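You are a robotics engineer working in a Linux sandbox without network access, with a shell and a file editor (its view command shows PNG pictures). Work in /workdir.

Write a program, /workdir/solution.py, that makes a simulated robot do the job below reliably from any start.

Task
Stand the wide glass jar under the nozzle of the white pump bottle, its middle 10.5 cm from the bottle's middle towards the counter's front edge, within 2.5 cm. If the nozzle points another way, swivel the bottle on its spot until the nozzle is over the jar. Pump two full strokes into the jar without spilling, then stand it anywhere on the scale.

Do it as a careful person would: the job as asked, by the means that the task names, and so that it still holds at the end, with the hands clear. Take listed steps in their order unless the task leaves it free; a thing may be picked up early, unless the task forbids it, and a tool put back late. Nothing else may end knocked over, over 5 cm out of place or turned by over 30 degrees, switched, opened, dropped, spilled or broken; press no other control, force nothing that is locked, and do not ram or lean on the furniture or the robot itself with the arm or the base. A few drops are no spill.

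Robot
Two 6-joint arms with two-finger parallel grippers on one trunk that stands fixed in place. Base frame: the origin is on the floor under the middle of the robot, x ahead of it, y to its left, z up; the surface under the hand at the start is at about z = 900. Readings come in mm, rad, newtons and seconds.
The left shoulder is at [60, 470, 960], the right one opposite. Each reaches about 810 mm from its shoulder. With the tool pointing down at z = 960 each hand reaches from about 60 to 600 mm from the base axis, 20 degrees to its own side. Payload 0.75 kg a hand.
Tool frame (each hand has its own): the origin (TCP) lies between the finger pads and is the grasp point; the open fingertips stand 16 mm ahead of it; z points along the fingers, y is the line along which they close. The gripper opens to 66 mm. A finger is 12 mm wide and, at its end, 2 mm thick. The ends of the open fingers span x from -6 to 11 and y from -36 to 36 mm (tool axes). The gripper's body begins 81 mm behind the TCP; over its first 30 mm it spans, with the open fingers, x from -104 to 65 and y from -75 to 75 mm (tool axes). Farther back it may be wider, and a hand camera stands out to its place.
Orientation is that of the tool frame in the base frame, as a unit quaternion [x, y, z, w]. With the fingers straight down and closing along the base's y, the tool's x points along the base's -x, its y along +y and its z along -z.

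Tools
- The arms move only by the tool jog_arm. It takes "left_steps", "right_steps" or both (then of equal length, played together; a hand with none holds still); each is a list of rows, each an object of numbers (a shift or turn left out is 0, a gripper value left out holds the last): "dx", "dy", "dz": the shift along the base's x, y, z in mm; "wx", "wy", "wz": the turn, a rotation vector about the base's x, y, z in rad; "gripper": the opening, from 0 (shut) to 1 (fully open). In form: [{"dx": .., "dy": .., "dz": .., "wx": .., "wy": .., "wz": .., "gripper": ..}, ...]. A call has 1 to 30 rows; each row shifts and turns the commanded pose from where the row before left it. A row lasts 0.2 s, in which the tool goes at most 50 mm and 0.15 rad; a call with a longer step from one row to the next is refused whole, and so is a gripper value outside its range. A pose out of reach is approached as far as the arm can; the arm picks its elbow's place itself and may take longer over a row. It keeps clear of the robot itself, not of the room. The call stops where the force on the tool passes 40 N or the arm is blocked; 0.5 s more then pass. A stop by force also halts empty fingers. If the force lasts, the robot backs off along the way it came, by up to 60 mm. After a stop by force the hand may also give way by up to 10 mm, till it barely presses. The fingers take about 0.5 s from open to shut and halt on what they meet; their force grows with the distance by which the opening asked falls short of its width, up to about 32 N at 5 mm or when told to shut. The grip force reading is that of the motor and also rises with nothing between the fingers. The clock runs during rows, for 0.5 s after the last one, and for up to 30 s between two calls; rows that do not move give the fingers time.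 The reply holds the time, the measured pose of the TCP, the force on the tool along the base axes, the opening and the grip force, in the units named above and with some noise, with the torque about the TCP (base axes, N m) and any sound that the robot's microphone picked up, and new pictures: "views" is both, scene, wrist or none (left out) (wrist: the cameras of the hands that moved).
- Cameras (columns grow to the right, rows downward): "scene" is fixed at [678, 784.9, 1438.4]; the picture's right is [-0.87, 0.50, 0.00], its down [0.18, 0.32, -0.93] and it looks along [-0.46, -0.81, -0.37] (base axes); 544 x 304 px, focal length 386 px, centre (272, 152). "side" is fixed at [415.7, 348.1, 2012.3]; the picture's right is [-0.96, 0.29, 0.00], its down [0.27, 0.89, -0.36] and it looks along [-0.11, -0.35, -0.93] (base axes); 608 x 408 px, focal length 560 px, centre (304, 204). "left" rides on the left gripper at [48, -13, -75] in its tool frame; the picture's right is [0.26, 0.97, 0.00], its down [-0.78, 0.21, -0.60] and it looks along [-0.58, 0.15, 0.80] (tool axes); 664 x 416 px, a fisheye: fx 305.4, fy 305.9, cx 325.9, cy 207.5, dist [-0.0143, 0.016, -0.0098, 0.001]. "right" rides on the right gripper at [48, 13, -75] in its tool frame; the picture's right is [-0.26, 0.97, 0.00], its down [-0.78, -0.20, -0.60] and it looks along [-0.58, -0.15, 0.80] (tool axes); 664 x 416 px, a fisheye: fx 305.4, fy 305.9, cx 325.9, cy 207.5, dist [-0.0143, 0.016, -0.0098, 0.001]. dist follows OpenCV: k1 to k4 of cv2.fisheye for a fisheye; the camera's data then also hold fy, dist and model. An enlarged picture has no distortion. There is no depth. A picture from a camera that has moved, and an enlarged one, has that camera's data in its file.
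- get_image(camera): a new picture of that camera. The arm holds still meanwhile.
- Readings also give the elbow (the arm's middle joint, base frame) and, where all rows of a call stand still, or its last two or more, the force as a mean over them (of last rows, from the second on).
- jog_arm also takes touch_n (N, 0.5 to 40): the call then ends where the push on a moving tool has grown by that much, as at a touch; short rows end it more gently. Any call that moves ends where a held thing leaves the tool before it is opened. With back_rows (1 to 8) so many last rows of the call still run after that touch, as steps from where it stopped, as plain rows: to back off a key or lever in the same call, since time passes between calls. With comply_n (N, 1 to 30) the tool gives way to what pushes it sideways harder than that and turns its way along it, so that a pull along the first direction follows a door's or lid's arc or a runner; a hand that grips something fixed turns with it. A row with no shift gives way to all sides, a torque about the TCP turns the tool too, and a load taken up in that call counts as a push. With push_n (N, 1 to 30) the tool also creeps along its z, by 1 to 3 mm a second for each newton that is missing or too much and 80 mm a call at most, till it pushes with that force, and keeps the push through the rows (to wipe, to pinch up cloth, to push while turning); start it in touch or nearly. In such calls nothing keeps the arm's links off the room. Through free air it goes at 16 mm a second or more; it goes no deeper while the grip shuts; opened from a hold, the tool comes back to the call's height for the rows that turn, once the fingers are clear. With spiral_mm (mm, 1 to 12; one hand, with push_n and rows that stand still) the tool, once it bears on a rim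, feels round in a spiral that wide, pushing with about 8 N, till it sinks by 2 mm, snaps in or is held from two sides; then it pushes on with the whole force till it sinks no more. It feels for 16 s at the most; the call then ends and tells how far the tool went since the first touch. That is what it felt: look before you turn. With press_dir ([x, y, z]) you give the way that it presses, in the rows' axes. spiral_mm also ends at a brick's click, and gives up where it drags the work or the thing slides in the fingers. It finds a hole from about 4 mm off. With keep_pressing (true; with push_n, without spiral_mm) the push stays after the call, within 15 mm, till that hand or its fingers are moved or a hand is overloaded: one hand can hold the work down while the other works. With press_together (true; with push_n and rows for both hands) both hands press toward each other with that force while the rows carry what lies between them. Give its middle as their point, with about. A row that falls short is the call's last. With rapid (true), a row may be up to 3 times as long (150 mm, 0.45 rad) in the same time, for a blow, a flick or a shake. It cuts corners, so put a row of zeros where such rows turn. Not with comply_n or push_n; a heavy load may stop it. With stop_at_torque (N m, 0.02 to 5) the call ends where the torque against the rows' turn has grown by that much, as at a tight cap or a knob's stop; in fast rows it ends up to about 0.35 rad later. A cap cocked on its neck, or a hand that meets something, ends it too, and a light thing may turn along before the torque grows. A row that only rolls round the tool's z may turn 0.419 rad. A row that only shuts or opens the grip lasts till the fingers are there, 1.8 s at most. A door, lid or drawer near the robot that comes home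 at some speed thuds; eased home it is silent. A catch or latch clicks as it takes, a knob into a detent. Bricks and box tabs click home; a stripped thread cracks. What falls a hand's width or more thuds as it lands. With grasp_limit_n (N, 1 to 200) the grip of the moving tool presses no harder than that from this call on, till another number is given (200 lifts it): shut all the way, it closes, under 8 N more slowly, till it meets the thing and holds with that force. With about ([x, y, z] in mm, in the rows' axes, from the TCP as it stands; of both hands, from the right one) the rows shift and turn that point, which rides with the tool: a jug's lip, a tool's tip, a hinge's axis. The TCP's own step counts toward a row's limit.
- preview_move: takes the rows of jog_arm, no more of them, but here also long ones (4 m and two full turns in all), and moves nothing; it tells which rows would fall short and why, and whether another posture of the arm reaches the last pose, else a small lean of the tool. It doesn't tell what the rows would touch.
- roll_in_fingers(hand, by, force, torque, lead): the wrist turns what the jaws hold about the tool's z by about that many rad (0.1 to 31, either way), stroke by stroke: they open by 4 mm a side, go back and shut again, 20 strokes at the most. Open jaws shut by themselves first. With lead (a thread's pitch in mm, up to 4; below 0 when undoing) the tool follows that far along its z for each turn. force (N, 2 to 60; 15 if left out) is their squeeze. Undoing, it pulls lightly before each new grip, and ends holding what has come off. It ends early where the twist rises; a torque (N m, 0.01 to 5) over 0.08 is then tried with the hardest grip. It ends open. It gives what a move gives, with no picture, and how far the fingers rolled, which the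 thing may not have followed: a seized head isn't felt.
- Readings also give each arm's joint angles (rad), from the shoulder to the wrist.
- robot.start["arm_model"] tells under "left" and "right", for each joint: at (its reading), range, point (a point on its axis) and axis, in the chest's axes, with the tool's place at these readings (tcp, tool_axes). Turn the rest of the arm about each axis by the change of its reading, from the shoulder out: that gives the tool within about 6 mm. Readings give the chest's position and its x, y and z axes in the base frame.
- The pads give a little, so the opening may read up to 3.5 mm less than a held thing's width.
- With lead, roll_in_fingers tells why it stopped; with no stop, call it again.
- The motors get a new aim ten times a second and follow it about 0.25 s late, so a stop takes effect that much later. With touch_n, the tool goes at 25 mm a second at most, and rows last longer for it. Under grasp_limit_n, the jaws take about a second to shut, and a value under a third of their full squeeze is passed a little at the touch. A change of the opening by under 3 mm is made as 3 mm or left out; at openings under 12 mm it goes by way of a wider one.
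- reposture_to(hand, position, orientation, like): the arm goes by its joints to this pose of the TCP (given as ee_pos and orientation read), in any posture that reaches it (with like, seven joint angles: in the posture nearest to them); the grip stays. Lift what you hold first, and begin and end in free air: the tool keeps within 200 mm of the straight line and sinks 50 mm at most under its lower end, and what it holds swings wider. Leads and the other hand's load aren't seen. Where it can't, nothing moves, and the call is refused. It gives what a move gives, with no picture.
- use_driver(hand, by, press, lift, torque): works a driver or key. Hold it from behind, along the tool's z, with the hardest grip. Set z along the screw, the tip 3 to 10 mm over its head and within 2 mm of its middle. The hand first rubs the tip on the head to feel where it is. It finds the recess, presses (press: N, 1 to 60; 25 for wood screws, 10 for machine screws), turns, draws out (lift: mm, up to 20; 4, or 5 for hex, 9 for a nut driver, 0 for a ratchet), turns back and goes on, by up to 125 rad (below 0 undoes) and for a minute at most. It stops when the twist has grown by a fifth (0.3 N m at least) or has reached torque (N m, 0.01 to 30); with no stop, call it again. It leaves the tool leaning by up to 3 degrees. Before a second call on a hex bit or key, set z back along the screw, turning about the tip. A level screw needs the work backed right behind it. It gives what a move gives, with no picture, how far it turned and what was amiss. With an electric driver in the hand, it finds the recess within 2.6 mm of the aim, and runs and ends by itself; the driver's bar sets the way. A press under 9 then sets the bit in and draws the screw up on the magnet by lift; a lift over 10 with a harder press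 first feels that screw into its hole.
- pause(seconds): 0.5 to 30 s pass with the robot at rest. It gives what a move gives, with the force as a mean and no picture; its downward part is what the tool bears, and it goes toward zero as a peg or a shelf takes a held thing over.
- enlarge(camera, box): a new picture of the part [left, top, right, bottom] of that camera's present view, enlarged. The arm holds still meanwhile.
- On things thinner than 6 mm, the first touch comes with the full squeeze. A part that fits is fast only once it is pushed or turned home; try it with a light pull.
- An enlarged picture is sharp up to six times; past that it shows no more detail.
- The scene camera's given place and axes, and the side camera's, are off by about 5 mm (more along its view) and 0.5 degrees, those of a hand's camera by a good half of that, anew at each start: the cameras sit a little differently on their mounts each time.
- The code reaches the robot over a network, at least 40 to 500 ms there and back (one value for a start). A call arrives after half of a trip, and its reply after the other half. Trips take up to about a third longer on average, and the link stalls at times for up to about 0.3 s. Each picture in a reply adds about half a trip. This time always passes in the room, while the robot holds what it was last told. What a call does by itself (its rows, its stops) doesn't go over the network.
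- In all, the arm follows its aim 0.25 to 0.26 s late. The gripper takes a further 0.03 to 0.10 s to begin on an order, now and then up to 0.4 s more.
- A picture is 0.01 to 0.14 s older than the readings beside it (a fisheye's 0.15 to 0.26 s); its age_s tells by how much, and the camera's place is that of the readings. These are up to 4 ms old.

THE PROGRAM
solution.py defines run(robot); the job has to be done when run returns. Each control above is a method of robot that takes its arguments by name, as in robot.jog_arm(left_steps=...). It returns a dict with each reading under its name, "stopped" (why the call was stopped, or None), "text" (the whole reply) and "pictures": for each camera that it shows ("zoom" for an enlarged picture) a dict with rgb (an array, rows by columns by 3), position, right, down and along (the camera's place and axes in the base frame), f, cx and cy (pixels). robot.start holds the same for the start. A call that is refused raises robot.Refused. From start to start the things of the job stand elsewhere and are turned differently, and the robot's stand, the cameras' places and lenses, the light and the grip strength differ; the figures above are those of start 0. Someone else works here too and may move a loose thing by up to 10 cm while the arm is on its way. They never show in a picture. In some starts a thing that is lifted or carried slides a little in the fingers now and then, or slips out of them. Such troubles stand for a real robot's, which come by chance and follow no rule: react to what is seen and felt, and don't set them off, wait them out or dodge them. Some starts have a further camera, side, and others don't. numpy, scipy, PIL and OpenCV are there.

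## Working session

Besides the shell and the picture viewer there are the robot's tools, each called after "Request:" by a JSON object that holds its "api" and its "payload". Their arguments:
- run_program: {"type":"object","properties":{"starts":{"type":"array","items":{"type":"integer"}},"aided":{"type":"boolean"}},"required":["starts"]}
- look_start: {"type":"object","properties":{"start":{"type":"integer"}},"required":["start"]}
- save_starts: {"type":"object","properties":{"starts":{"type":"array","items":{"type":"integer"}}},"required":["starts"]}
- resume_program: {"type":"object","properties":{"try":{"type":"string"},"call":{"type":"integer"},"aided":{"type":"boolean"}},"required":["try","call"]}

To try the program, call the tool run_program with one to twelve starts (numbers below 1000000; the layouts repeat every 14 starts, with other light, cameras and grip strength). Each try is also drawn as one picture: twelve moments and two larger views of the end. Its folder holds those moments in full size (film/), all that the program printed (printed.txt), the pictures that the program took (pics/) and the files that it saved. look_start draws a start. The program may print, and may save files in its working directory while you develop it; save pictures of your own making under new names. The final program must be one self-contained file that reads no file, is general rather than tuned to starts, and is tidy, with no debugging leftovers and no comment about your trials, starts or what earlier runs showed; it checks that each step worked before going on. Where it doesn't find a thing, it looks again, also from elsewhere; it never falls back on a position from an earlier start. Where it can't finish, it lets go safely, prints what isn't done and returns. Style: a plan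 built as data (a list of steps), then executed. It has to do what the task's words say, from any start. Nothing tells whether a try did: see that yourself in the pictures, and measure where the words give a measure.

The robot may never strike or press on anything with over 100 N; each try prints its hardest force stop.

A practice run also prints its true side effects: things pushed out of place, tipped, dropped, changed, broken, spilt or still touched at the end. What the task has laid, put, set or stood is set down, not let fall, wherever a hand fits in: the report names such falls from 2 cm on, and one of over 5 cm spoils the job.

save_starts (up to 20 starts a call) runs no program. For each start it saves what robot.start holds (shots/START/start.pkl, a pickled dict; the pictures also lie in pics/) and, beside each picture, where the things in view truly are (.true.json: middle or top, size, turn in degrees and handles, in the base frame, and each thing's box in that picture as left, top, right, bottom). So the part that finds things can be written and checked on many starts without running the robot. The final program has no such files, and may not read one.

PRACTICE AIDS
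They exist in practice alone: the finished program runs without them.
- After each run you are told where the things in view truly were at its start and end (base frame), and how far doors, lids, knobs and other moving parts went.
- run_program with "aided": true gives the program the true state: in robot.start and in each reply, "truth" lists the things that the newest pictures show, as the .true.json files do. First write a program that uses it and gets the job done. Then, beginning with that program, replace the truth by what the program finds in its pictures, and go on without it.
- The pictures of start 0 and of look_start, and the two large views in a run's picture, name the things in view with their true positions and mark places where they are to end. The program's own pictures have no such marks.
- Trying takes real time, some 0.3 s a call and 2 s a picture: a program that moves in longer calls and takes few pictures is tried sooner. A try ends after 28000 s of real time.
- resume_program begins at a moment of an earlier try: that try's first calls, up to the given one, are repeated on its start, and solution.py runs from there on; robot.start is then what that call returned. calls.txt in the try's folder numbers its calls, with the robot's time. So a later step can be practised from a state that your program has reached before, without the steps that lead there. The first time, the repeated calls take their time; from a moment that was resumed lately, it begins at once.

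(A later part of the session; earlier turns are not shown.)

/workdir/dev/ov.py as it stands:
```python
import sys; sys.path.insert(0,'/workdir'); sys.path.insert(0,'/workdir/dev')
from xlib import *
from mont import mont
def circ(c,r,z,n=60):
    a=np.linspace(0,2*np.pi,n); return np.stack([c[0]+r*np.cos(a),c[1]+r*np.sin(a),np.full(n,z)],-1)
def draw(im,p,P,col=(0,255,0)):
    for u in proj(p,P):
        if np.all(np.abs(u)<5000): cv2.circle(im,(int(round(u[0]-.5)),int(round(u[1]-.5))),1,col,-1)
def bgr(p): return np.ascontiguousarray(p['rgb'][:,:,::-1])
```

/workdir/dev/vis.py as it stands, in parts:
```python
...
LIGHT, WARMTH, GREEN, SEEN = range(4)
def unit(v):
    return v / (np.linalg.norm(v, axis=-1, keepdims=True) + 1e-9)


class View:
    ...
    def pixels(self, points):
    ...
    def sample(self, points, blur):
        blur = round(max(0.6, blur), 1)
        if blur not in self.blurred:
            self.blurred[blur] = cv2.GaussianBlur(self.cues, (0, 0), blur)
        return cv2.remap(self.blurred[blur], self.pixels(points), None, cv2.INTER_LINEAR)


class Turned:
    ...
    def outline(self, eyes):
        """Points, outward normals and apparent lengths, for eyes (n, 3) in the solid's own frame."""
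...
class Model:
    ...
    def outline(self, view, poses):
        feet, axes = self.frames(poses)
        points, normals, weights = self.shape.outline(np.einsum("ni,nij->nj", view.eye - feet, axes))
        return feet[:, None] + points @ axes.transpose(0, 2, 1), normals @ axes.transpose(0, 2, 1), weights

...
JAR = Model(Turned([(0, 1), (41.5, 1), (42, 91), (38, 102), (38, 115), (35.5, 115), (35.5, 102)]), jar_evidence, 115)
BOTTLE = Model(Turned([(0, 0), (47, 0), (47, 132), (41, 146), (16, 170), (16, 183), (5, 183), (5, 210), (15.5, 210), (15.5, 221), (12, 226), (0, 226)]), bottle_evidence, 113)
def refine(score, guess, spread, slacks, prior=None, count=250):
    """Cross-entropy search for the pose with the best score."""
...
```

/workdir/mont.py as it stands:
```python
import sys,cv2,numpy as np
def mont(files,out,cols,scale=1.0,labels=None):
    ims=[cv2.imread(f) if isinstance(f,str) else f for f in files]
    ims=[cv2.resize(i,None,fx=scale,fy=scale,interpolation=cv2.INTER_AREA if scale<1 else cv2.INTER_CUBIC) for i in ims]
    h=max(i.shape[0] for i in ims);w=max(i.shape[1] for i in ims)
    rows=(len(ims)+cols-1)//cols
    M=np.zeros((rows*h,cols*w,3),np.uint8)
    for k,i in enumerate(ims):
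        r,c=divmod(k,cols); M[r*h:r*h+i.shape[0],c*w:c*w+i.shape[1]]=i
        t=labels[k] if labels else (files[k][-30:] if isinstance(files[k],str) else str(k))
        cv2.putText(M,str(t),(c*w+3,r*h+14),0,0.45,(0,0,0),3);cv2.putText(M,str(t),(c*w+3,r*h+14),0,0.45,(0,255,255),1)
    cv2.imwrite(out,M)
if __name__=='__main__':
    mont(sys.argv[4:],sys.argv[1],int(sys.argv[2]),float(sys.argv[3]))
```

View /workdir/v/a.png

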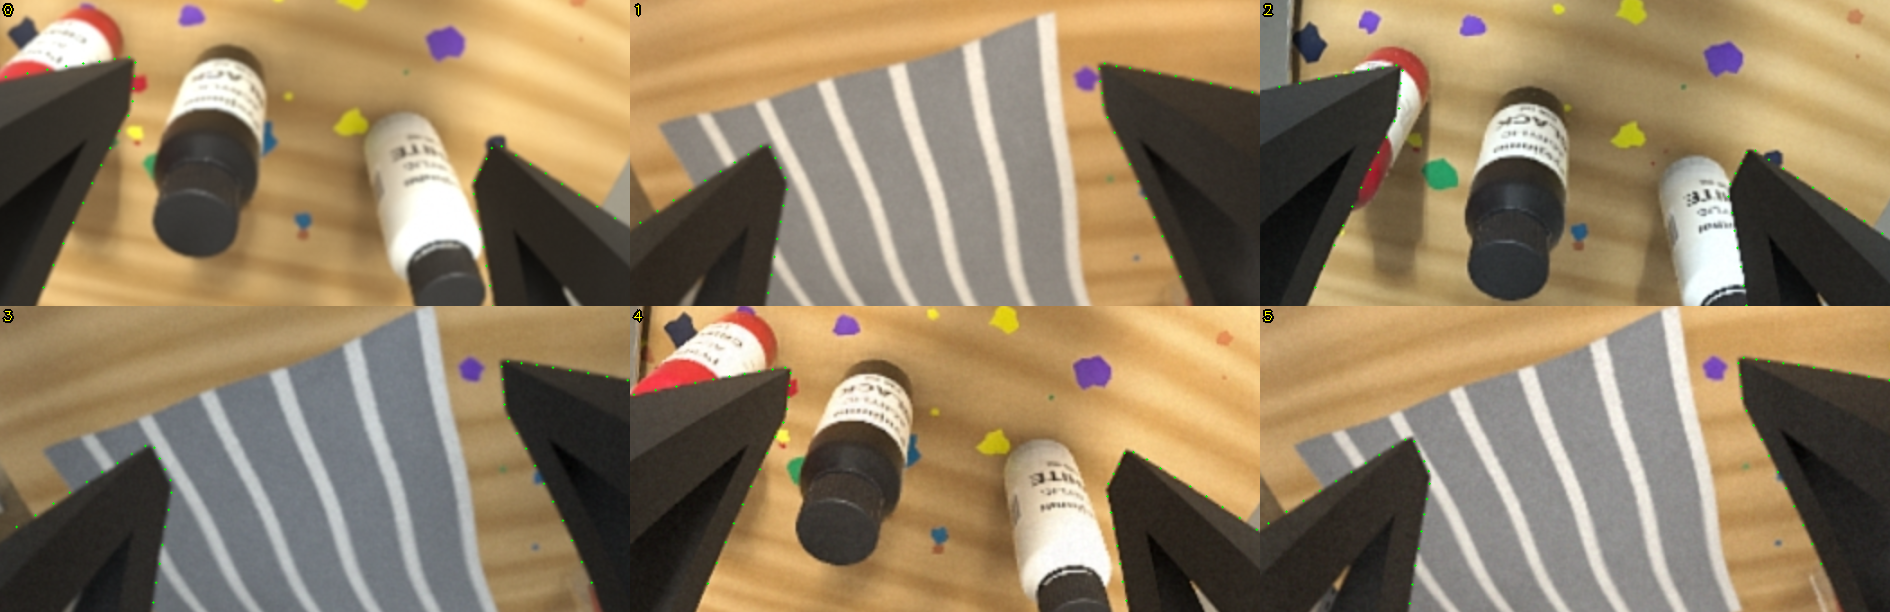

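```bash
cd /workdir; cat >> dev/vis.py <<'E'


FINGER_EDGE = np.array([[16.4, 15, -20], [8.4, 0.3, 16.5], [-1.9, 0.1, 16.5], [-15.4, 4, -20]])
FINGER_PARTS = [[(8.5, 0, 16.5), (-2, 0, 16.5), (-16, 4, -20), (22, 4, -20), (17, 15, -20), (-12, 15, -20)],
                [(-16, 4, -20), (22, 4, -20), (22, 20, -25), (-16, 20, -25), (-27, 6, -46), (30, 6, -46), (30, 26, -46), (-27, 26, -46)],
                [(-27, 6, -46), (30, 6, -46), (30, 26, -46), (-27, 26, -46), (-20, 7, -70), (20, 7, -70), (20, 27, -70), (-20, 27, -70)]]


def finger(points, side, width):
    return (np.array(points, float) + [0, width / 2, 0]) * [1, side, 1]


def mount_error(view, place, axes, width):
    """How far the fingers appear from where the hand camera's data put them, in tool axes."""
    share = (np.arange(8)[:, None, None] + 0.5) / 8
    corners = [finger(FINGER_EDGE, side, width) for side in (-1, 1)]
    points = np.vstack([(c[:-1] + share * np.diff(c, axis=0)).reshape(-1, 3) for c in corners])
    along = np.vstack([np.tile(np.diff(c, axis=0), (8, 1)) * side for c, side in zip(corners, (-1, 1))])
    outward = unit(np.cross(along, (view.eye - place) @ axes - points))

    def score(shifts, slack):
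        inside, outside = (view.sample(place + (points + shifts[:, None] + side * slack * outward) @ axes.T, 1.7 * slack)[..., LIGHT]
                           for side in (-1, 1))
        return np.tanh((np.exp(outside) - np.exp(inside)) / 0.6).mean(1)

    return refine(score, np.zeros(3), [3, 3, 3], [3, 2, 1.5, 1, 1, 0.7, 0.5, 0.5])


def wrist_view(r,h,mount):
    P=np.array(r[h+'_ee_pos']);R=Rotation.from_quat(r[h+'_orientation']).as_matrix(); w=r[h+'_width']
    p=dict(r['pictures'][h]); p['position']=p['position']-R@mount
    return View(p,[P+finger(part,s,w)@R.T for part in FINGER_PARTS for s in(-1,1)])


def fit_near(M,v,foot,wide,tilt=5):
    g=np.arange(-wide,wide+1,5.); X=np.stack(np.meshgrid(g,g,np.arange(-15,16,5.)),-1).reshape(-1,3)+foot
    G=np.hstack([X,0*X]); sc=M.score(v,G,4); best=G[np.argmax(sc)]
    prior=lambda P:0.006*(((P[:,3:5]/np.radians(tilt))**2).sum(1)+((P[:,2]-foot[2])/12)**2)
    return refine(lambda P,sl:M.score(v,P,sl),best,[5,5,5,np.radians(tilt),np.radians(tilt),0],[4,4,3,3,2,2,2,1.5,1.5,1,1,1,1],prior)
E
cat >> dev/ov.py <<'E'
def drawfit(im,v,M,pose,col=(0,255,0)):
    P,N,W=M.outline(v,pose[None])
    for u in v.pixels(P[0][W[0]>0]):
        if np.all(np.abs(u)<5000): cv2.circle(im,(int(round(u[0])),int(round(u[1]))),1,col,-1)
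def shade(v):
    im=bgr(v.picture).copy(); im[v.cues[...,3]<.5]=im[v.cues[...,3]<.5]//2+np.array([60,0,0],np.uint8); return im
E
cat > dev/t9.py <<'E'
from ov import *
from vis import *
import glob
np.set_printoptions(suppress=True,precision=1,linewidth=200)
ims=[];lab=[]
for run in sys.argv[1:]:
    L=pickle.load(open(glob.glob(f'runs/{run}*/log.pkl')[0],'rb')); r=L[0][1]; mt={}
    for h in('left','right'):
        mt[h],f=mount_error(View(r['pictures'][h]),np.array(r[h+'_ee_pos']),Rot.from_quat(r[h+'_orientation']).as_matrix(),r[h+'_width']); print(h,mt[h],f)
    T={};t=''
    for i,(tag,r) in enumerate(L):
        if 'left_ee_pos' in r: last=r
        if tag.strip() not in('','img','fix'): t=tag
        T.update({x['name']:x for x in r.get('truth',[])})
        for h in('left','right'):
            if h in r['pictures'] and i>0:
                rr=dict(last); rr['pictures']=r['pictures']; v=wrist_view(rr,h,mt[h]); im=shade(v)
                J=np.array(T['rinsing jar']['centre'])-[0,0,57]; B=np.array([*T['pouring medium pump']['handles'][0][:2],900])
                a,fa=fit_near(JAR,v,J,25,5 if T['rinsing jar']['tilt']<3 else 10); b,fb=fit_near(BOTTLE,v,B,35)
                drawfit(im,v,JAR,a); drawfit(im,v,BOTTLE,b,(0,0,255)); ims.append(im); lab.append(f'{run} {i} {t}')
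                print(f'{i:3d} {t:8s} J {fa:.2f}',a[:3]-J,np.degrees(a[3:5]),T['rinsing jar']['tilt'],f'  B {fb:.2f}',b[:3]-B,np.degrees(b[3:5]))
mont(ims[:16],'v/a.png',4,0.75,lab)
E
time python3 dev/t9.py 004 006
```

```text
left [-0.9  2.7  0.9] 0.61432034
right [-0.6  1.4  6.2] 0.6448758
  7 look0    J 0.64 [-4.  -4.8  1.1] [ 6.4 -9.1] 0   B 0.56 [-8.4 -5.9 -9.8] [ 2.  -1.8]
  8 look1    J 0.52 [ 0.3 -9.8 -7.5] [-1.   3.2] 0   B 0.55 [  0.7 -17.5 -16.3] [ 1.3 -0.2]
  9 look2    J 0.43 [  3.3  -7.7 -12.4] [ 1.  -1.1] 0   B 0.54 [  6.2 -13.2 -15.8] [1.1 0.9]
 10 look3    J 0.48 [  7.4  -4.2 -18.7] [-1.8  1. ] 0   B 0.41 [13.6 -7.7 -3.1] [-0.9  2.2]
 13 lookB0   J 0.00 [-32.6 -44.2  -0. ] [-0. -0.] 0   B 0.55 [10.8 -7.   5.3] [ 1.5 -2.5]
 14 lookB1   J 0.00 [-32.6 -44.2  -0. ] [-0. -0.] 0   B 0.43 [ 8.8  0.2 -3.7] [ 1.  -2.8]
 15 lookB2   J 0.00 [-32.6 -44.2  -0. ] [-0. -0.] 0   B 0.34 [ 9.7 -0.4 -4.2] [ 0.6 -3.4]
left [-0.9  2.7  0.9] 0.61432034
right [-0.6  1.4  6.2] 0.6448758
  4 pre      J 0.43 [  5.3  -5.2 -10.3] [-1.   0.3] 0   B 0.44 [  8.2 -13.9 -22. ] [0.7 1. ]
  8 pre2     J 0.45 [ 7.2 -9.9 -9.3] [-2.3 -1.7] 0   B 0.16 [ -4.2 -30.5 -12. ] [3.  0.6]
 11 in       J 0.37 [13.6 -9.8 -8.9] [1.6 3.3] 0   B 0.07 [-32.6   8.6 -12.5] [ 0.7 -0.1]
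 14 shut     J 0.29 [  2.1  -5.7 -14.3] [-6.9 -6.4] 13   B 0.10 [-52.7  33.7   0.6] [ 0.1 -0.3]
 17 lift     J 0.27 [ 5.7  7.3 -5. ] [-16.1  -4.6] 13   B 0.11 [-48.8  38.5   9.5] [-5.3 -1.4]
 23 carry    J 0.22 [13.5 -2.4 -8.8] [  4.4 -12.9] 14   B 0.36 [31.8 -2.7 -2.1] [-0.2  3.1]
 27 under    J 0.28 [23.5  3.1 12. ] [ 0.3 -1.1] 13   B 0.42 [  3.5 -12.3  -9.8] [-1.  -0.1]
 35 down     J 0.33 [21.6  3.  16.1] [ 1.9 -2.3] 15   B 0.41 [  8.2 -11.1  19.5] [-1.4  2.5]
 37 open     J 0.28 [ 5.3  0.  -2.5] [-7.5 -6.8] 11   B 0.40 [  9.5 -11.8  -8. ] [-1.2  2.9]
 39 out      J 0.31 [12.6 -2.2  3.2] [-7.4  2.1] 11   B 0.44 [  8.6 -14.1  17.5] [-0.9  2.7]
 44 via      J 0.60 [ -1.7 -11.5  -9.6] [ 1.3 -2.9] 0   B 0.54 [ -0.4 -11.3  23.6] [2.1 0. ]
 47 prepump  J 0.00 [-32.6 -44.2  -0. ] [-0. -0.] 0   B 0.28 [3.4 4.6 2.2] [ 2.1 -1.3]
 49 over     J 0.00 [-32.6 -44.2  -0. ] [-0. -0.] 0   B 0.31 [15.7 -3.4  0.1] [-0.7 -4.6]
 73 press    J 0.00 [-32.6 -44.2  -0. ] [-0. -0.] 0   B 0.22 [10.9  4.7 -3.7] [-2.7 -1.3]
real	0m7.384s
user	0m7.409s
sys	0m0.214s
```

View /workdir/v/a.png

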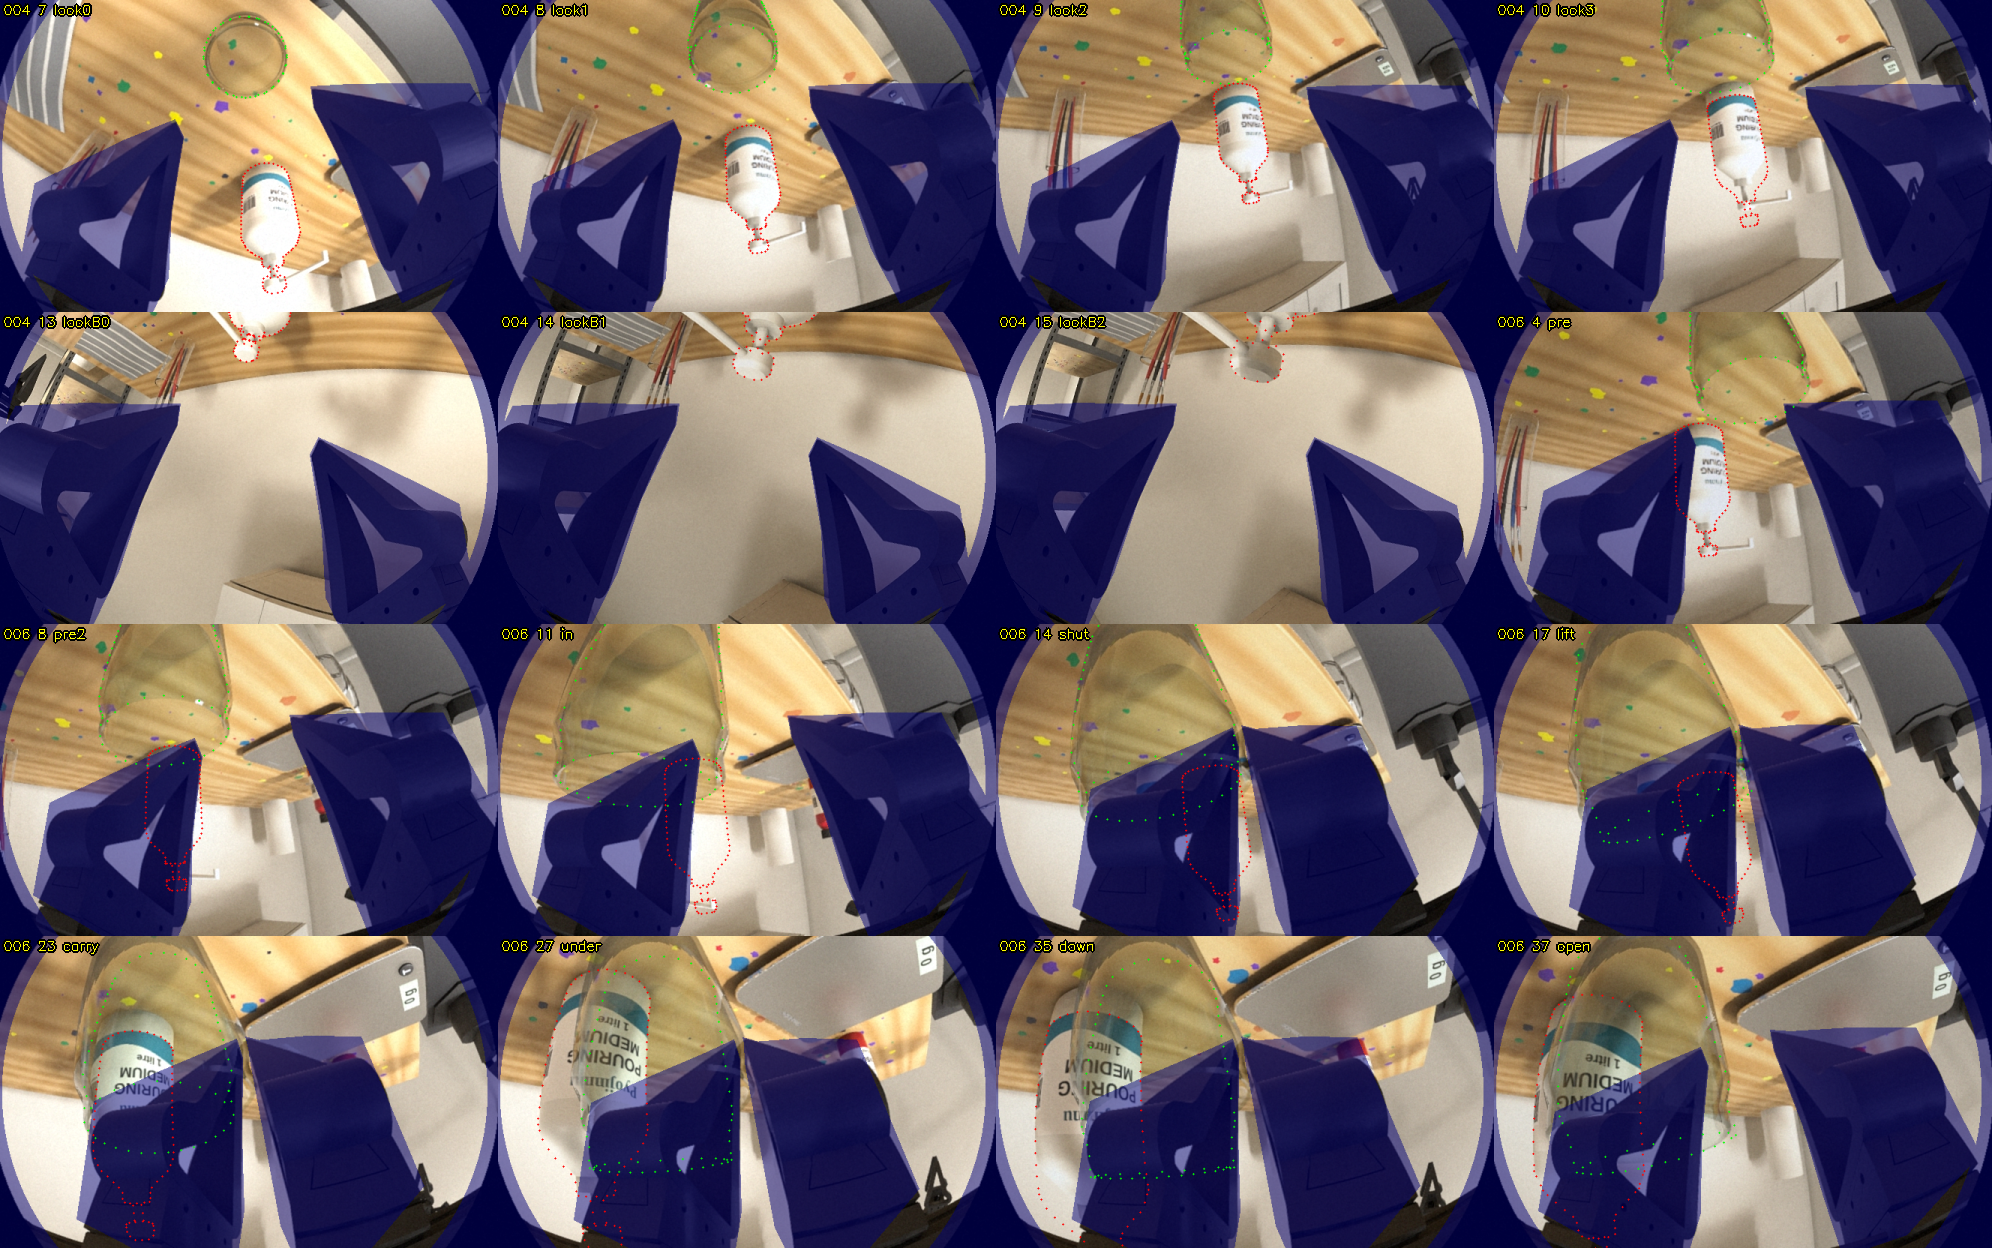

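```bash
cd /workdir; ls; ls dev runs; cat dev/xlib.py
```

```text
dev
mont.py
pics
runs
shots
solution.py
start0
summ.py
v
dev:
ov.py
sheet.py
t1.py
t2.py
t3.py
t4.py
t5.py
t6.py
t7.py
t8.py
t9.py
vis.py
x1.py
x2.py
x3.py
xlib.py

runs:
004_start2
005_start3
006_start2
import pickle, numpy as np, cv2
from scipy.spatial.transform import Rotation as Rot
def unit(v): return np.asarray(v,float)/np.linalg.norm(v)
def toolR(az,pitch,roll=0):
    az,pitch=np.radians(az),np.radians(pitch)
    z=np.array([np.cos(az)*np.cos(pitch),np.sin(az)*np.cos(pitch),-np.sin(pitch)])
    y=np.array([-np.sin(az),np.cos(az),0])
    return np.column_stack([np.cross(y,z),y,z])@Rot.from_rotvec([0,0,np.radians(roll)]).as_matrix()
def proj(p,P):
    d=np.atleast_2d(P)-p['position']; x,y,z=d@p['right'],d@p['down'],d@p['along']
    if p.get('model')=='fisheye':
        r=np.hypot(x,y)+1e-9; t=np.arctan2(r,z); k=p['dist']; td=t*(1+k[0]*t**2+k[1]*t**4+k[2]*t**6+k[3]*t**8)
        return np.stack([p['cx']+p['f']*td*x/r,p['cy']+p['fy']*td*y/r],-1)
    return np.stack([p['cx']+p['f']*x/z,p['cy']+p['f']*y/z],-1)
class X:
    def __init__(s,robot):
        s.r=robot; s.last=robot.start; s.log=[('start',robot.start)]
        s.cmd={h:(np.array(robot.start[h+'_ee_pos'],float),Rot.from_quat(robot.start[h+'_orientation']).as_matrix()) for h in('left','right')}
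        s.truth={t['name']:t for t in robot.start.get('truth',[])} if isinstance(robot.start.get('truth'),list) else robot.start.get('truth')
    def rec(s,tag,r):
        s.log.append((tag,r))
        if 'left_ee_pos' in r: s.last=r
        return r
    def go(s,h,p,R=None,g=None,v=30,w=0.1,hold=0,tag='',**kw):
        p0,R0=s.cmd[h]; R=R0 if R is None else R; p=np.array(p,float)
        rv=Rot.from_matrix(R@R0.T).as_rotvec(); n=int(max(1,np.ceil(np.linalg.norm(p-p0)/v),np.ceil(np.linalg.norm(rv)/w)))
        row=dict(zip(('dx','dy','dz','wx','wy','wz'),map(float,[*((p-p0)/n),*(rv/n)])))
        if g is not None: row['gripper']=g
        rows=[row]*n+[{'dx':0}]*hold
        while rows:
            k=dict(kw)
            if len(rows)>30: k.pop('views',None)
            r=s.r.jog_arm(**{h+'_steps':rows[:30]},**k); rows=rows[30:]
            if r['stopped']: break
        s.cmd[h]=(p,R); s.rec(tag,r); s.show(h,tag); return r
    def show(s,h,tag):
        r=s.last;p,R=s.cmd[h]
        e=Rot.from_matrix(Rot.from_quat(r[h+'_orientation']).as_matrix()@R.T).as_rotvec()
        print(f"{tag:10s} t={r['time']:.1f} {h[0]} cmd",p.round(1),'err',(np.array(r[h+'_ee_pos'])-p).round(1),'rot',np.degrees(e).round(1),'F',r[h+'_contact_force'],'w',r[h+'_width'],r[h+'_finger_force'],r['stopped'] or '')
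    def zoom(s,cam,P,half,tag=''):
        p=s.r.start['pictures'][cam]; u=proj(p,P)[0]; H,W=p['rgb'].shape[:2]
        b=[int(max(0,u[0]-half)),int(max(0,u[1]-half)),int(min(W,u[0]+half)),int(min(H,u[1]+half))]
        try: r=s.r.enlarge(camera=cam,box=b); r['box']=b; return s.rec(tag,r)
        except s.r.Refused as e: print('refused',e)
    def save(s):
        pickle.dump(s.log,open('log.pkl','wb'))
def ik(h,p,R):
    s=np.array([60,470 if h=='left' else -470,960.]); W=p-200*R[:,2]-s
    a=np.arctan2(W[1],W[0]); r=np.hypot(W[0],W[1]); L1,L2=np.hypot(60,300),300.; d=np.hypot(r,W[2])
    c=(d*d-L1*L1-L2*L2)/(2*L1*L2)
    if abs(c)>1: return None
    e=np.arccos(c); o=np.arctan2(60,300)
    u=np.arctan2(r,W[2])-np.arctan2(L2*np.sin(e),L1+L2*np.cos(e))
    F=(Rot.from_rotvec([0,0,a])*Rot.from_rotvec([0,u+e,0])).as_matrix()
    z1,y,z2=Rot.from_matrix(F.T@R).as_euler('ZYZ')
    if abs(z1)>np.pi/2: z1-=np.sign(z1)*np.pi; y=-y; z2-=np.sign(z2)*np.pi
    return np.array([a,u-o,e+o,z1,y,z2])
def meas(x,h): return np.array(x.last[h+'_ee_pos']),Rot.from_quat(x.last[h+'_orientation']).as_matrix()
def settle(x,h,p,R,n=3,tol=3,**kw):
    pm,Rm=meas(x,h); off=x.cmd[h][0]-pm
    x.go(h,p+off*[0,0,1],R,**kw)
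    for i in range(n):
        pm,Rm=meas(x,h); e=p-pm
        if np.linalg.norm(e)<tol: break
        x.go(h,x.cmd[h][0]+e,R@Rm.T@x.cmd[h][1],tag='  fix')
def tr(x,cam='scene'):
    r=x.rec('img',x.r.get_image(camera=cam)); T={t['name']:t for t in r['truth']}
    j=T.get('rinsing jar',{}); p=T.get('pouring medium pump',{})
    print('      truth jar',j.get('centre'),j.get('tilt'),'pump',p.get('handles'),p.get('now')); x.truth.update(T); return T
```

```bash
cd /workdir; cat dev/vis.py; cat dev/x3.py; cat dev/ov.py
```

```text
import cv2
import numpy as np
from scipy import ndimage
from scipy.spatial.transform import Rotation

UP = np.array([0.0, 0.0, 1.0])
COUNTER_Z = 900.0
LIGHT, WARMTH, GREEN, SEEN = range(4)


def unit(v):
    return v / (np.linalg.norm(v, axis=-1, keepdims=True) + 1e-9)


class View:
    def __init__(self, picture, hidden=()):
        self.picture = picture
        self.eye = np.array(picture["position"], float)
        self.axes = np.column_stack([picture[k] for k in ("right", "down", "along")])
        self.fisheye = picture.get("model") == "fisheye"
        r, g, b = np.moveaxis(np.log(picture["rgb"].astype(np.float32) + 8), 2, 0)
        seen = np.ones(g.shape, np.float32)
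        if self.fisheye:
            rows, cols = np.indices(g.shape)
            seen[np.hypot(cols - picture["cx"], rows - picture["cy"]) > 1.06 * picture["f"]] = 0
        for solid in hidden:
            cv2.fillConvexPoly(seen, cv2.convexHull(self.pixels(solid).astype(np.int32)), 0)
        light = (r + g + b) / 3
        self.bright = np.percentile(light[seen > 0], 80)
        self.cues = np.dstack([light - self.bright, r - b, 1.5 * g - r - 0.5 * b, seen]).astype(np.float32)
        self.blurred = {}

    def pixels(self, points):
        p = self.picture
        x, y, z = np.moveaxis(((points - self.eye) @ self.axes).astype(np.float32), -1, 0)
        if self.fisheye:
            off = np.hypot(x, y) + 1e-6
            angle = np.minimum(np.arctan2(off, z), 1.5)
            gain = angle * np.polyval([*p["dist"][::-1], 1], angle ** 2) / off
        else:
            gain = 1 / np.maximum(z, 1)
        return np.stack([p["cx"] - 0.5 + p["f"] * gain * x, p["cy"] - 0.5 + p.get("fy", p["f"]) * gain * y], -1).astype(np.float32)

    def pixel_size(self, point):
        return np.linalg.norm(point - self.eye) / self.picture["f"]

    def sample(self, points, blur):
        blur = round(max(0.6, blur), 1)
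        if blur not in self.blurred:
            self.blurred[blur] = cv2.GaussianBlur(self.cues, (0, 0), blur)
        return cv2.remap(self.blurred[blur], self.pixels(points), None, cv2.INTER_LINEAR)


class Turned:
    """Outline of a solid of revolution with a profile of (radius, height) corners."""

    def __init__(self, profile, spacing=9.0):
        corners = np.array(profile, float)
        along = np.diff(corners, axis=0)
        lengths = np.linalg.norm(along, axis=1)
        normals = unit(along[:, ::-1] * [1, -1])
        flanks, rings = [], []
        for start, step, length, normal in zip(corners, along, lengths, normals):
            n = int(np.ceil(length / spacing))
            if normal[0] > 0.1:
                flanks += [[*(start + step * (i + 0.5) / n), *normal, length / n, side] for i in range(n) for side in (-1, 1)]
        for corner, before, after in zip(corners[1:], normals, normals[1:]):
            n = int(np.ceil(2 * np.pi * corner[0] / spacing))
            if before[0] * after[1] > before[1] * after[0]:
                rings += [[*corner, *before, *after, 2 * np.pi * corner[0] / n, 2 * np.pi * i / n] for i in range(n)]
        self.flanks, self.rings = np.array(flanks).T, np.array(rings).T

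    def outline(self, eyes):
        """Points, outward normals and apparent lengths, for eyes (n, 3) in the solid's own frame."""
        far, high = np.hypot(eyes[:, :1], eyes[:, 1:2]) + 1e-6, eyes[:, 2:]
        r, z, nr, nz, length, side = self.flanks
        cos = (nr * r + nz * (z - high)) / (nr * far)
        flank = r, z, nr, nz, side * np.arccos(np.clip(cos, -1, 1)), length * (abs(cos) < 1), -nz, 0, nr
        r, z, nr, nz, mr, mz, length, turn = self.rings
        out, up = far * np.cos(turn) - r, high - z
        a, b = nr * out + nz * up, mr * out + mz * up
        ring = r, z, abs(b) * nr + abs(a) * mr, abs(b) * nz + abs(a) * mz, turn, length * (a * b < 0), 0, 1, 0
        r, z, nr, nz, turn, length, tr, tt, tz = (np.hstack(pair) for pair in zip(np.broadcast_arrays(*flank), np.broadcast_arrays(*ring)))
        keep = length.any(axis=0)
        r, z, nr, nz, turn, length, tr, tt, tz = (v[:, keep] for v in (r, z, nr, nz, turn, length, tr, tt, tz))
        turn = turn + np.arctan2(eyes[:, 1:2], eyes[:, :1])
        c, s = np.cos(turn), np.sin(turn)
        points = np.stack([r * c, r * s, z], -1)
        tangents = np.stack([tr * c - tt * s, tr * s + tt * c, tz], -1)
        across = np.cross(tangents, unit(points - eyes[:, None]))
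        normals = unit(across) * np.sign(np.sum(across * np.stack([nr * c, nr * s, nz], -1), -1, keepdims=True))
        return points, normals, length * np.linalg.norm(across, axis=-1)


def jar_evidence(inside, outside):
    step = inside - outside
    glassy = (abs(step[..., LIGHT] + 0.2) < 0.55) & (abs(step[..., WARMTH]) < 0.4) & (inside[..., LIGHT] > -1.4)
    return glassy * (0.55 * np.tanh(step[..., GREEN] / 0.03) - 0.45 * np.tanh(step[..., LIGHT] / 0.12))


def bottle_evidence(inside, outside):
    step = inside - outside
    white = np.clip((0.6 - inside[..., WARMTH]) / 0.2, 0, 1) * (inside[..., LIGHT] > -1.0)
    return white * np.tanh(np.hypot(np.minimum(step[..., WARMTH], 0) / 0.35, step[..., LIGHT] / 0.4)) - 0.3 * (1 - white)


class Model:
    def __init__(self, shape, evidence, centre):
        self.shape, self.evidence, self.centre = shape, evidence, np.array([0, 0, centre])

    def frames(self, poses):
        turns = Rotation.from_rotvec(poses[:, 3:] * [1, 1, 0]) * Rotation.from_rotvec(poses[:, 3:] * UP)
        axes = turns.as_matrix()
        return poses[:, :3] + self.centre - axes @ self.centre, axes

    def outline(self, view, poses):
        feet, axes = self.frames(poses)
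        points, normals, weights = self.shape.outline(np.einsum("ni,nij->nj", view.eye - feet, axes))
        return feet[:, None] + points @ axes.transpose(0, 2, 1), normals @ axes.transpose(0, 2, 1), weights

    def score(self, view, poses, slack):
        if len(poses) > 2000:
            return np.concatenate([self.score(view, part, slack) for part in np.array_split(poses, len(poses) // 2000 + 1)])
        points, normals, weights = self.outline(view, poses)
        pixel = view.pixel_size(poses[:, :3].mean(0) + self.centre)
        reach = max(slack, 1.3 * pixel)
        inside, outside = (view.sample(points + side * reach * normals, 0.5 * reach / pixel) for side in (-1, 1))
        seen = weights * (np.minimum(inside[..., SEEN], outside[..., SEEN]) > 0.9)
        return np.sum(seen * self.evidence(inside, outside), 1) / (0.65 * seen.sum(1) + 0.35 * weights.sum(1) + 1e-6)


JAR = Model(Turned([(0, 1), (41.5, 1), (42, 91), (38, 102), (38, 115), (35.5, 115), (35.5, 102)]), jar_evidence, 115)
BOTTLE = Model(Turned([(0, 0), (47, 0), (47, 132), (41, 146), (16, 170), (16, 183), (5, 183), (5, 210), (15.5, 210), (15.5, 221), (12, 226), (0, 226)]), bottle_evidence, 113)


def refine(score, guess, spread, slacks, prior=None, count=250):
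    """Cross-entropy search for the pose with the best score."""
    noise = np.random.default_rng(0)
    best, free = np.array(guess, float), np.flatnonzero(spread)
    cov = np.diag(np.array(spread, float)[free] ** 2)
    for slack in slacks:
        poses = np.tile(best, (count, 1))
        poses[1:, free] += noise.multivariate_normal(np.zeros(len(free)), cov, count - 1)
        merit = score(poses, slack) - (prior(poses) if prior else 0)
        elite = poses[np.argsort(-merit)[:count // 10]]
        best = elite[:count // 25].mean(0)
        off = (elite - best)[:, free]
        cov = 0.25 * cov + 0.9 * off.T @ off / len(off)
    return best, score(best[None], slacks[-1])[0]


FINGER_EDGE = np.array([[16.4, 15, -20], [8.4, 0.3, 16.5], [-1.9, 0.1, 16.5], [-15.4, 4, -20]])
FINGER_PARTS = [[(8.5, 0, 16.5), (-2, 0, 16.5), (-16, 4, -20), (22, 4, -20), (17, 15, -20), (-12, 15, -20)],
                [(-16, 4, -20), (22, 4, -20), (22, 20, -25), (-16, 20, -25), (-27, 6, -46), (30, 6, -46), (30, 26, -46), (-27, 26, -46)],
                [(-27, 6, -46), (30, 6, -46), (30, 26, -46), (-27, 26, -46), (-20, 7, -70), (20, 7, -70), (20, 27, -70), (-20, 27, -70)]]


def finger(points, side, width):
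    return (np.array(points, float) + [0, width / 2, 0]) * [1, side, 1]


def mount_error(view, place, axes, width):
    """How far the fingers appear from where the hand camera's data put them, in tool axes."""
    share = (np.arange(8)[:, None, None] + 0.5) / 8
    corners = [finger(FINGER_EDGE, side, width) for side in (-1, 1)]
    points = np.vstack([(c[:-1] + share * np.diff(c, axis=0)).reshape(-1, 3) for c in corners])
    along = np.vstack([np.tile(np.diff(c, axis=0), (8, 1)) * side for c, side in zip(corners, (-1, 1))])
    outward = unit(np.cross(along, (view.eye - place) @ axes - points))

    def score(shifts, slack):
        inside, outside = (view.sample(place + (points + shifts[:, None] + side * slack * outward) @ axes.T, 1.7 * slack)[..., LIGHT]
                           for side in (-1, 1))
        return np.tanh((np.exp(outside) - np.exp(inside)) / 0.6).mean(1)

    return refine(score, np.zeros(3), [3, 3, 3], [3, 2, 1.5, 1, 1, 0.7, 0.5, 0.5])


def wrist_view(r,h,mount):
    P=np.array(r[h+'_ee_pos']);R=Rotation.from_quat(r[h+'_orientation']).as_matrix(); w=r[h+'_width']
    p=dict(r['pictures'][h]); p['position']=p['position']-R@mount
    return View(p,[P+finger(part,s,w)@R.T for part in FINGER_PARTS for s in(-1,1)])


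def fit_near(M,v,foot,wide,tilt=5):
    g=np.arange(-wide,wide+1,5.); X=np.stack(np.meshgrid(g,g,np.arange(-15,16,5.)),-1).reshape(-1,3)+foot
    G=np.hstack([X,0*X]); sc=M.score(v,G,4); best=G[np.argmax(sc)]
    prior=lambda P:0.006*(((P[:,3:5]/np.radians(tilt))**2).sum(1)+((P[:,2]-foot[2])/12)**2)
    return refine(lambda P,sl:M.score(v,P,sl),best,[5,5,5,np.radians(tilt),np.radians(tilt),0],[4,4,3,3,2,2,2,1.5,1.5,1,1,1,1],prior)
def pinch(J,az,side,pitch,z=1015):
    R=toolR(az,pitch); f=np.array([np.cos(np.radians(az)),np.sin(np.radians(az)),0])
    return np.array([J[0],J[1],z-9])+side*35*R[:,1]+4*f,R
def run(robot):
    np.set_printoptions(suppress=True)
    x=X(robot); T=x.truth; Z=np.array([0,0,1.])
    J=np.array(T['rinsing jar']['centre']); B=np.array(T['pouring medium pump']['handles'][0]); S=np.array(T['kitchen scale pan']['top'])
    try:
        p,R=pinch(J,58,1,56)
        settle(x,'right',p-R[:,2]*70,R,g=0.7,tag='pre'); tr(x,'right')
        T=tr(x); J=np.array(T['rinsing jar']['centre']); p,R=pinch(J,58,1,56)
        settle(x,'right',p-R[:,2]*40,R,tag='pre2'); tr(x,'right')
        settle(x,'right',p,R,v=10,tag='in'); tr(x,'right'); x.zoom('scene',p,45)
        x.go('right',x.cmd['right'][0],g=0,hold=3,tag='shut'); tr(x,'right'); x.zoom('scene',p,45)
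        x.go('right',x.cmd['right'][0]+Z*30,v=8,tag='lift'); tr(x,'right'); x.zoom('scene',p,45)
        G=B-[104,0,0]; q,R=pinch(G,58,1,56); up=Z*20
        settle(x,'right',q+up-[35,45,0],R,v=20,tag='carry'); tr(x,'right')
        settle(x,'right',q+up,R,v=10,tag='under'); tr(x,'right'); x.zoom('scene',q+Z*40,60); x.zoom('side',q,60)
        for i in range(5):
            x.go('right',x.cmd['right'][0]-Z*9,v=3,tag='down')
        tr(x,'right')
        x.go('right',x.cmd['right'][0],g=0.5,hold=3,tag='open'); tr(x,'right')
        x.go('right',x.cmd['right'][0]-R[:,2]*70,v=10,tag='out'); tr(x,'right'); x.zoom('side',q,60)
        x.go('right',[300,-300,1130],tag='away'); tr(x)
        az=np.degrees(np.arctan2(B[1]-470,B[0]-60)); R=toolR(az,22); f=unit(R[:,2]*[1,1,0]); p=B+f*5+Z*11
        x.go('left',[330,330,1220],toolR(az,50),g=0.1,tag='via'); tr(x,'left')
        settle(x,'left',p-f*60+Z*40,R,tag='prepump'); tr(x,'left')
        settle(x,'left',p+Z*20,R,v=15,tag='over'); tr(x,'left'); x.zoom('scene',B,40); x.zoom('side',B,40)
        c0=x.cmd['left'][0].copy()
        for i in range(12):
            r=x.go('left',x.cmd['left'][0]-Z*8,v=4,tag='press'); T=tr(x)
            if r['stopped'] or T['pouring medium pump']['now']>19.6: break
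        x.zoom('scene',B,40); tr(x,'left')
        x.go('left',c0+Z*10,v=10,tag='up'); tr(x)
        r=x.go('left',c0+Z*10,hold=15,push_n=25,press_dir=[0,0,-1],tag='push'); print(r['text']); tr(x); x.zoom('scene',B,40)
        x.go('left',x.cmd['left'][0]+Z*50,v=10,tag='up'); tr(x); x.zoom('scene',B-[80,0,100],60)
    finally: x.save()
import sys; sys.path.insert(0,'/workdir'); sys.path.insert(0,'/workdir/dev')
from xlib import *
from mont import mont
def circ(c,r,z,n=60):
    a=np.linspace(0,2*np.pi,n); return np.stack([c[0]+r*np.cos(a),c[1]+r*np.sin(a),np.full(n,z)],-1)
def draw(im,p,P,col=(0,255,0)):
    for u in proj(p,P):
        if np.all(np.abs(u)<5000): cv2.circle(im,(int(round(u[0]-.5)),int(round(u[1]-.5))),1,col,-1)
def bgr(p): return np.ascontiguousarray(p['rgb'][:,:,::-1])
def drawfit(im,v,M,pose,col=(0,255,0)):
    P,N,W=M.outline(v,pose[None])
    for u in v.pixels(P[0][W[0]>0]):
        if np.all(np.abs(u)<5000): cv2.circle(im,(int(round(u[0])),int(round(u[1]))),1,col,-1)
def shade(v):
    im=bgr(v.picture).copy(); im[v.cues[...,3]<.5]=im[v.cues[...,3]<.5]//2+np.array([60,0,0],np.uint8); return im
```

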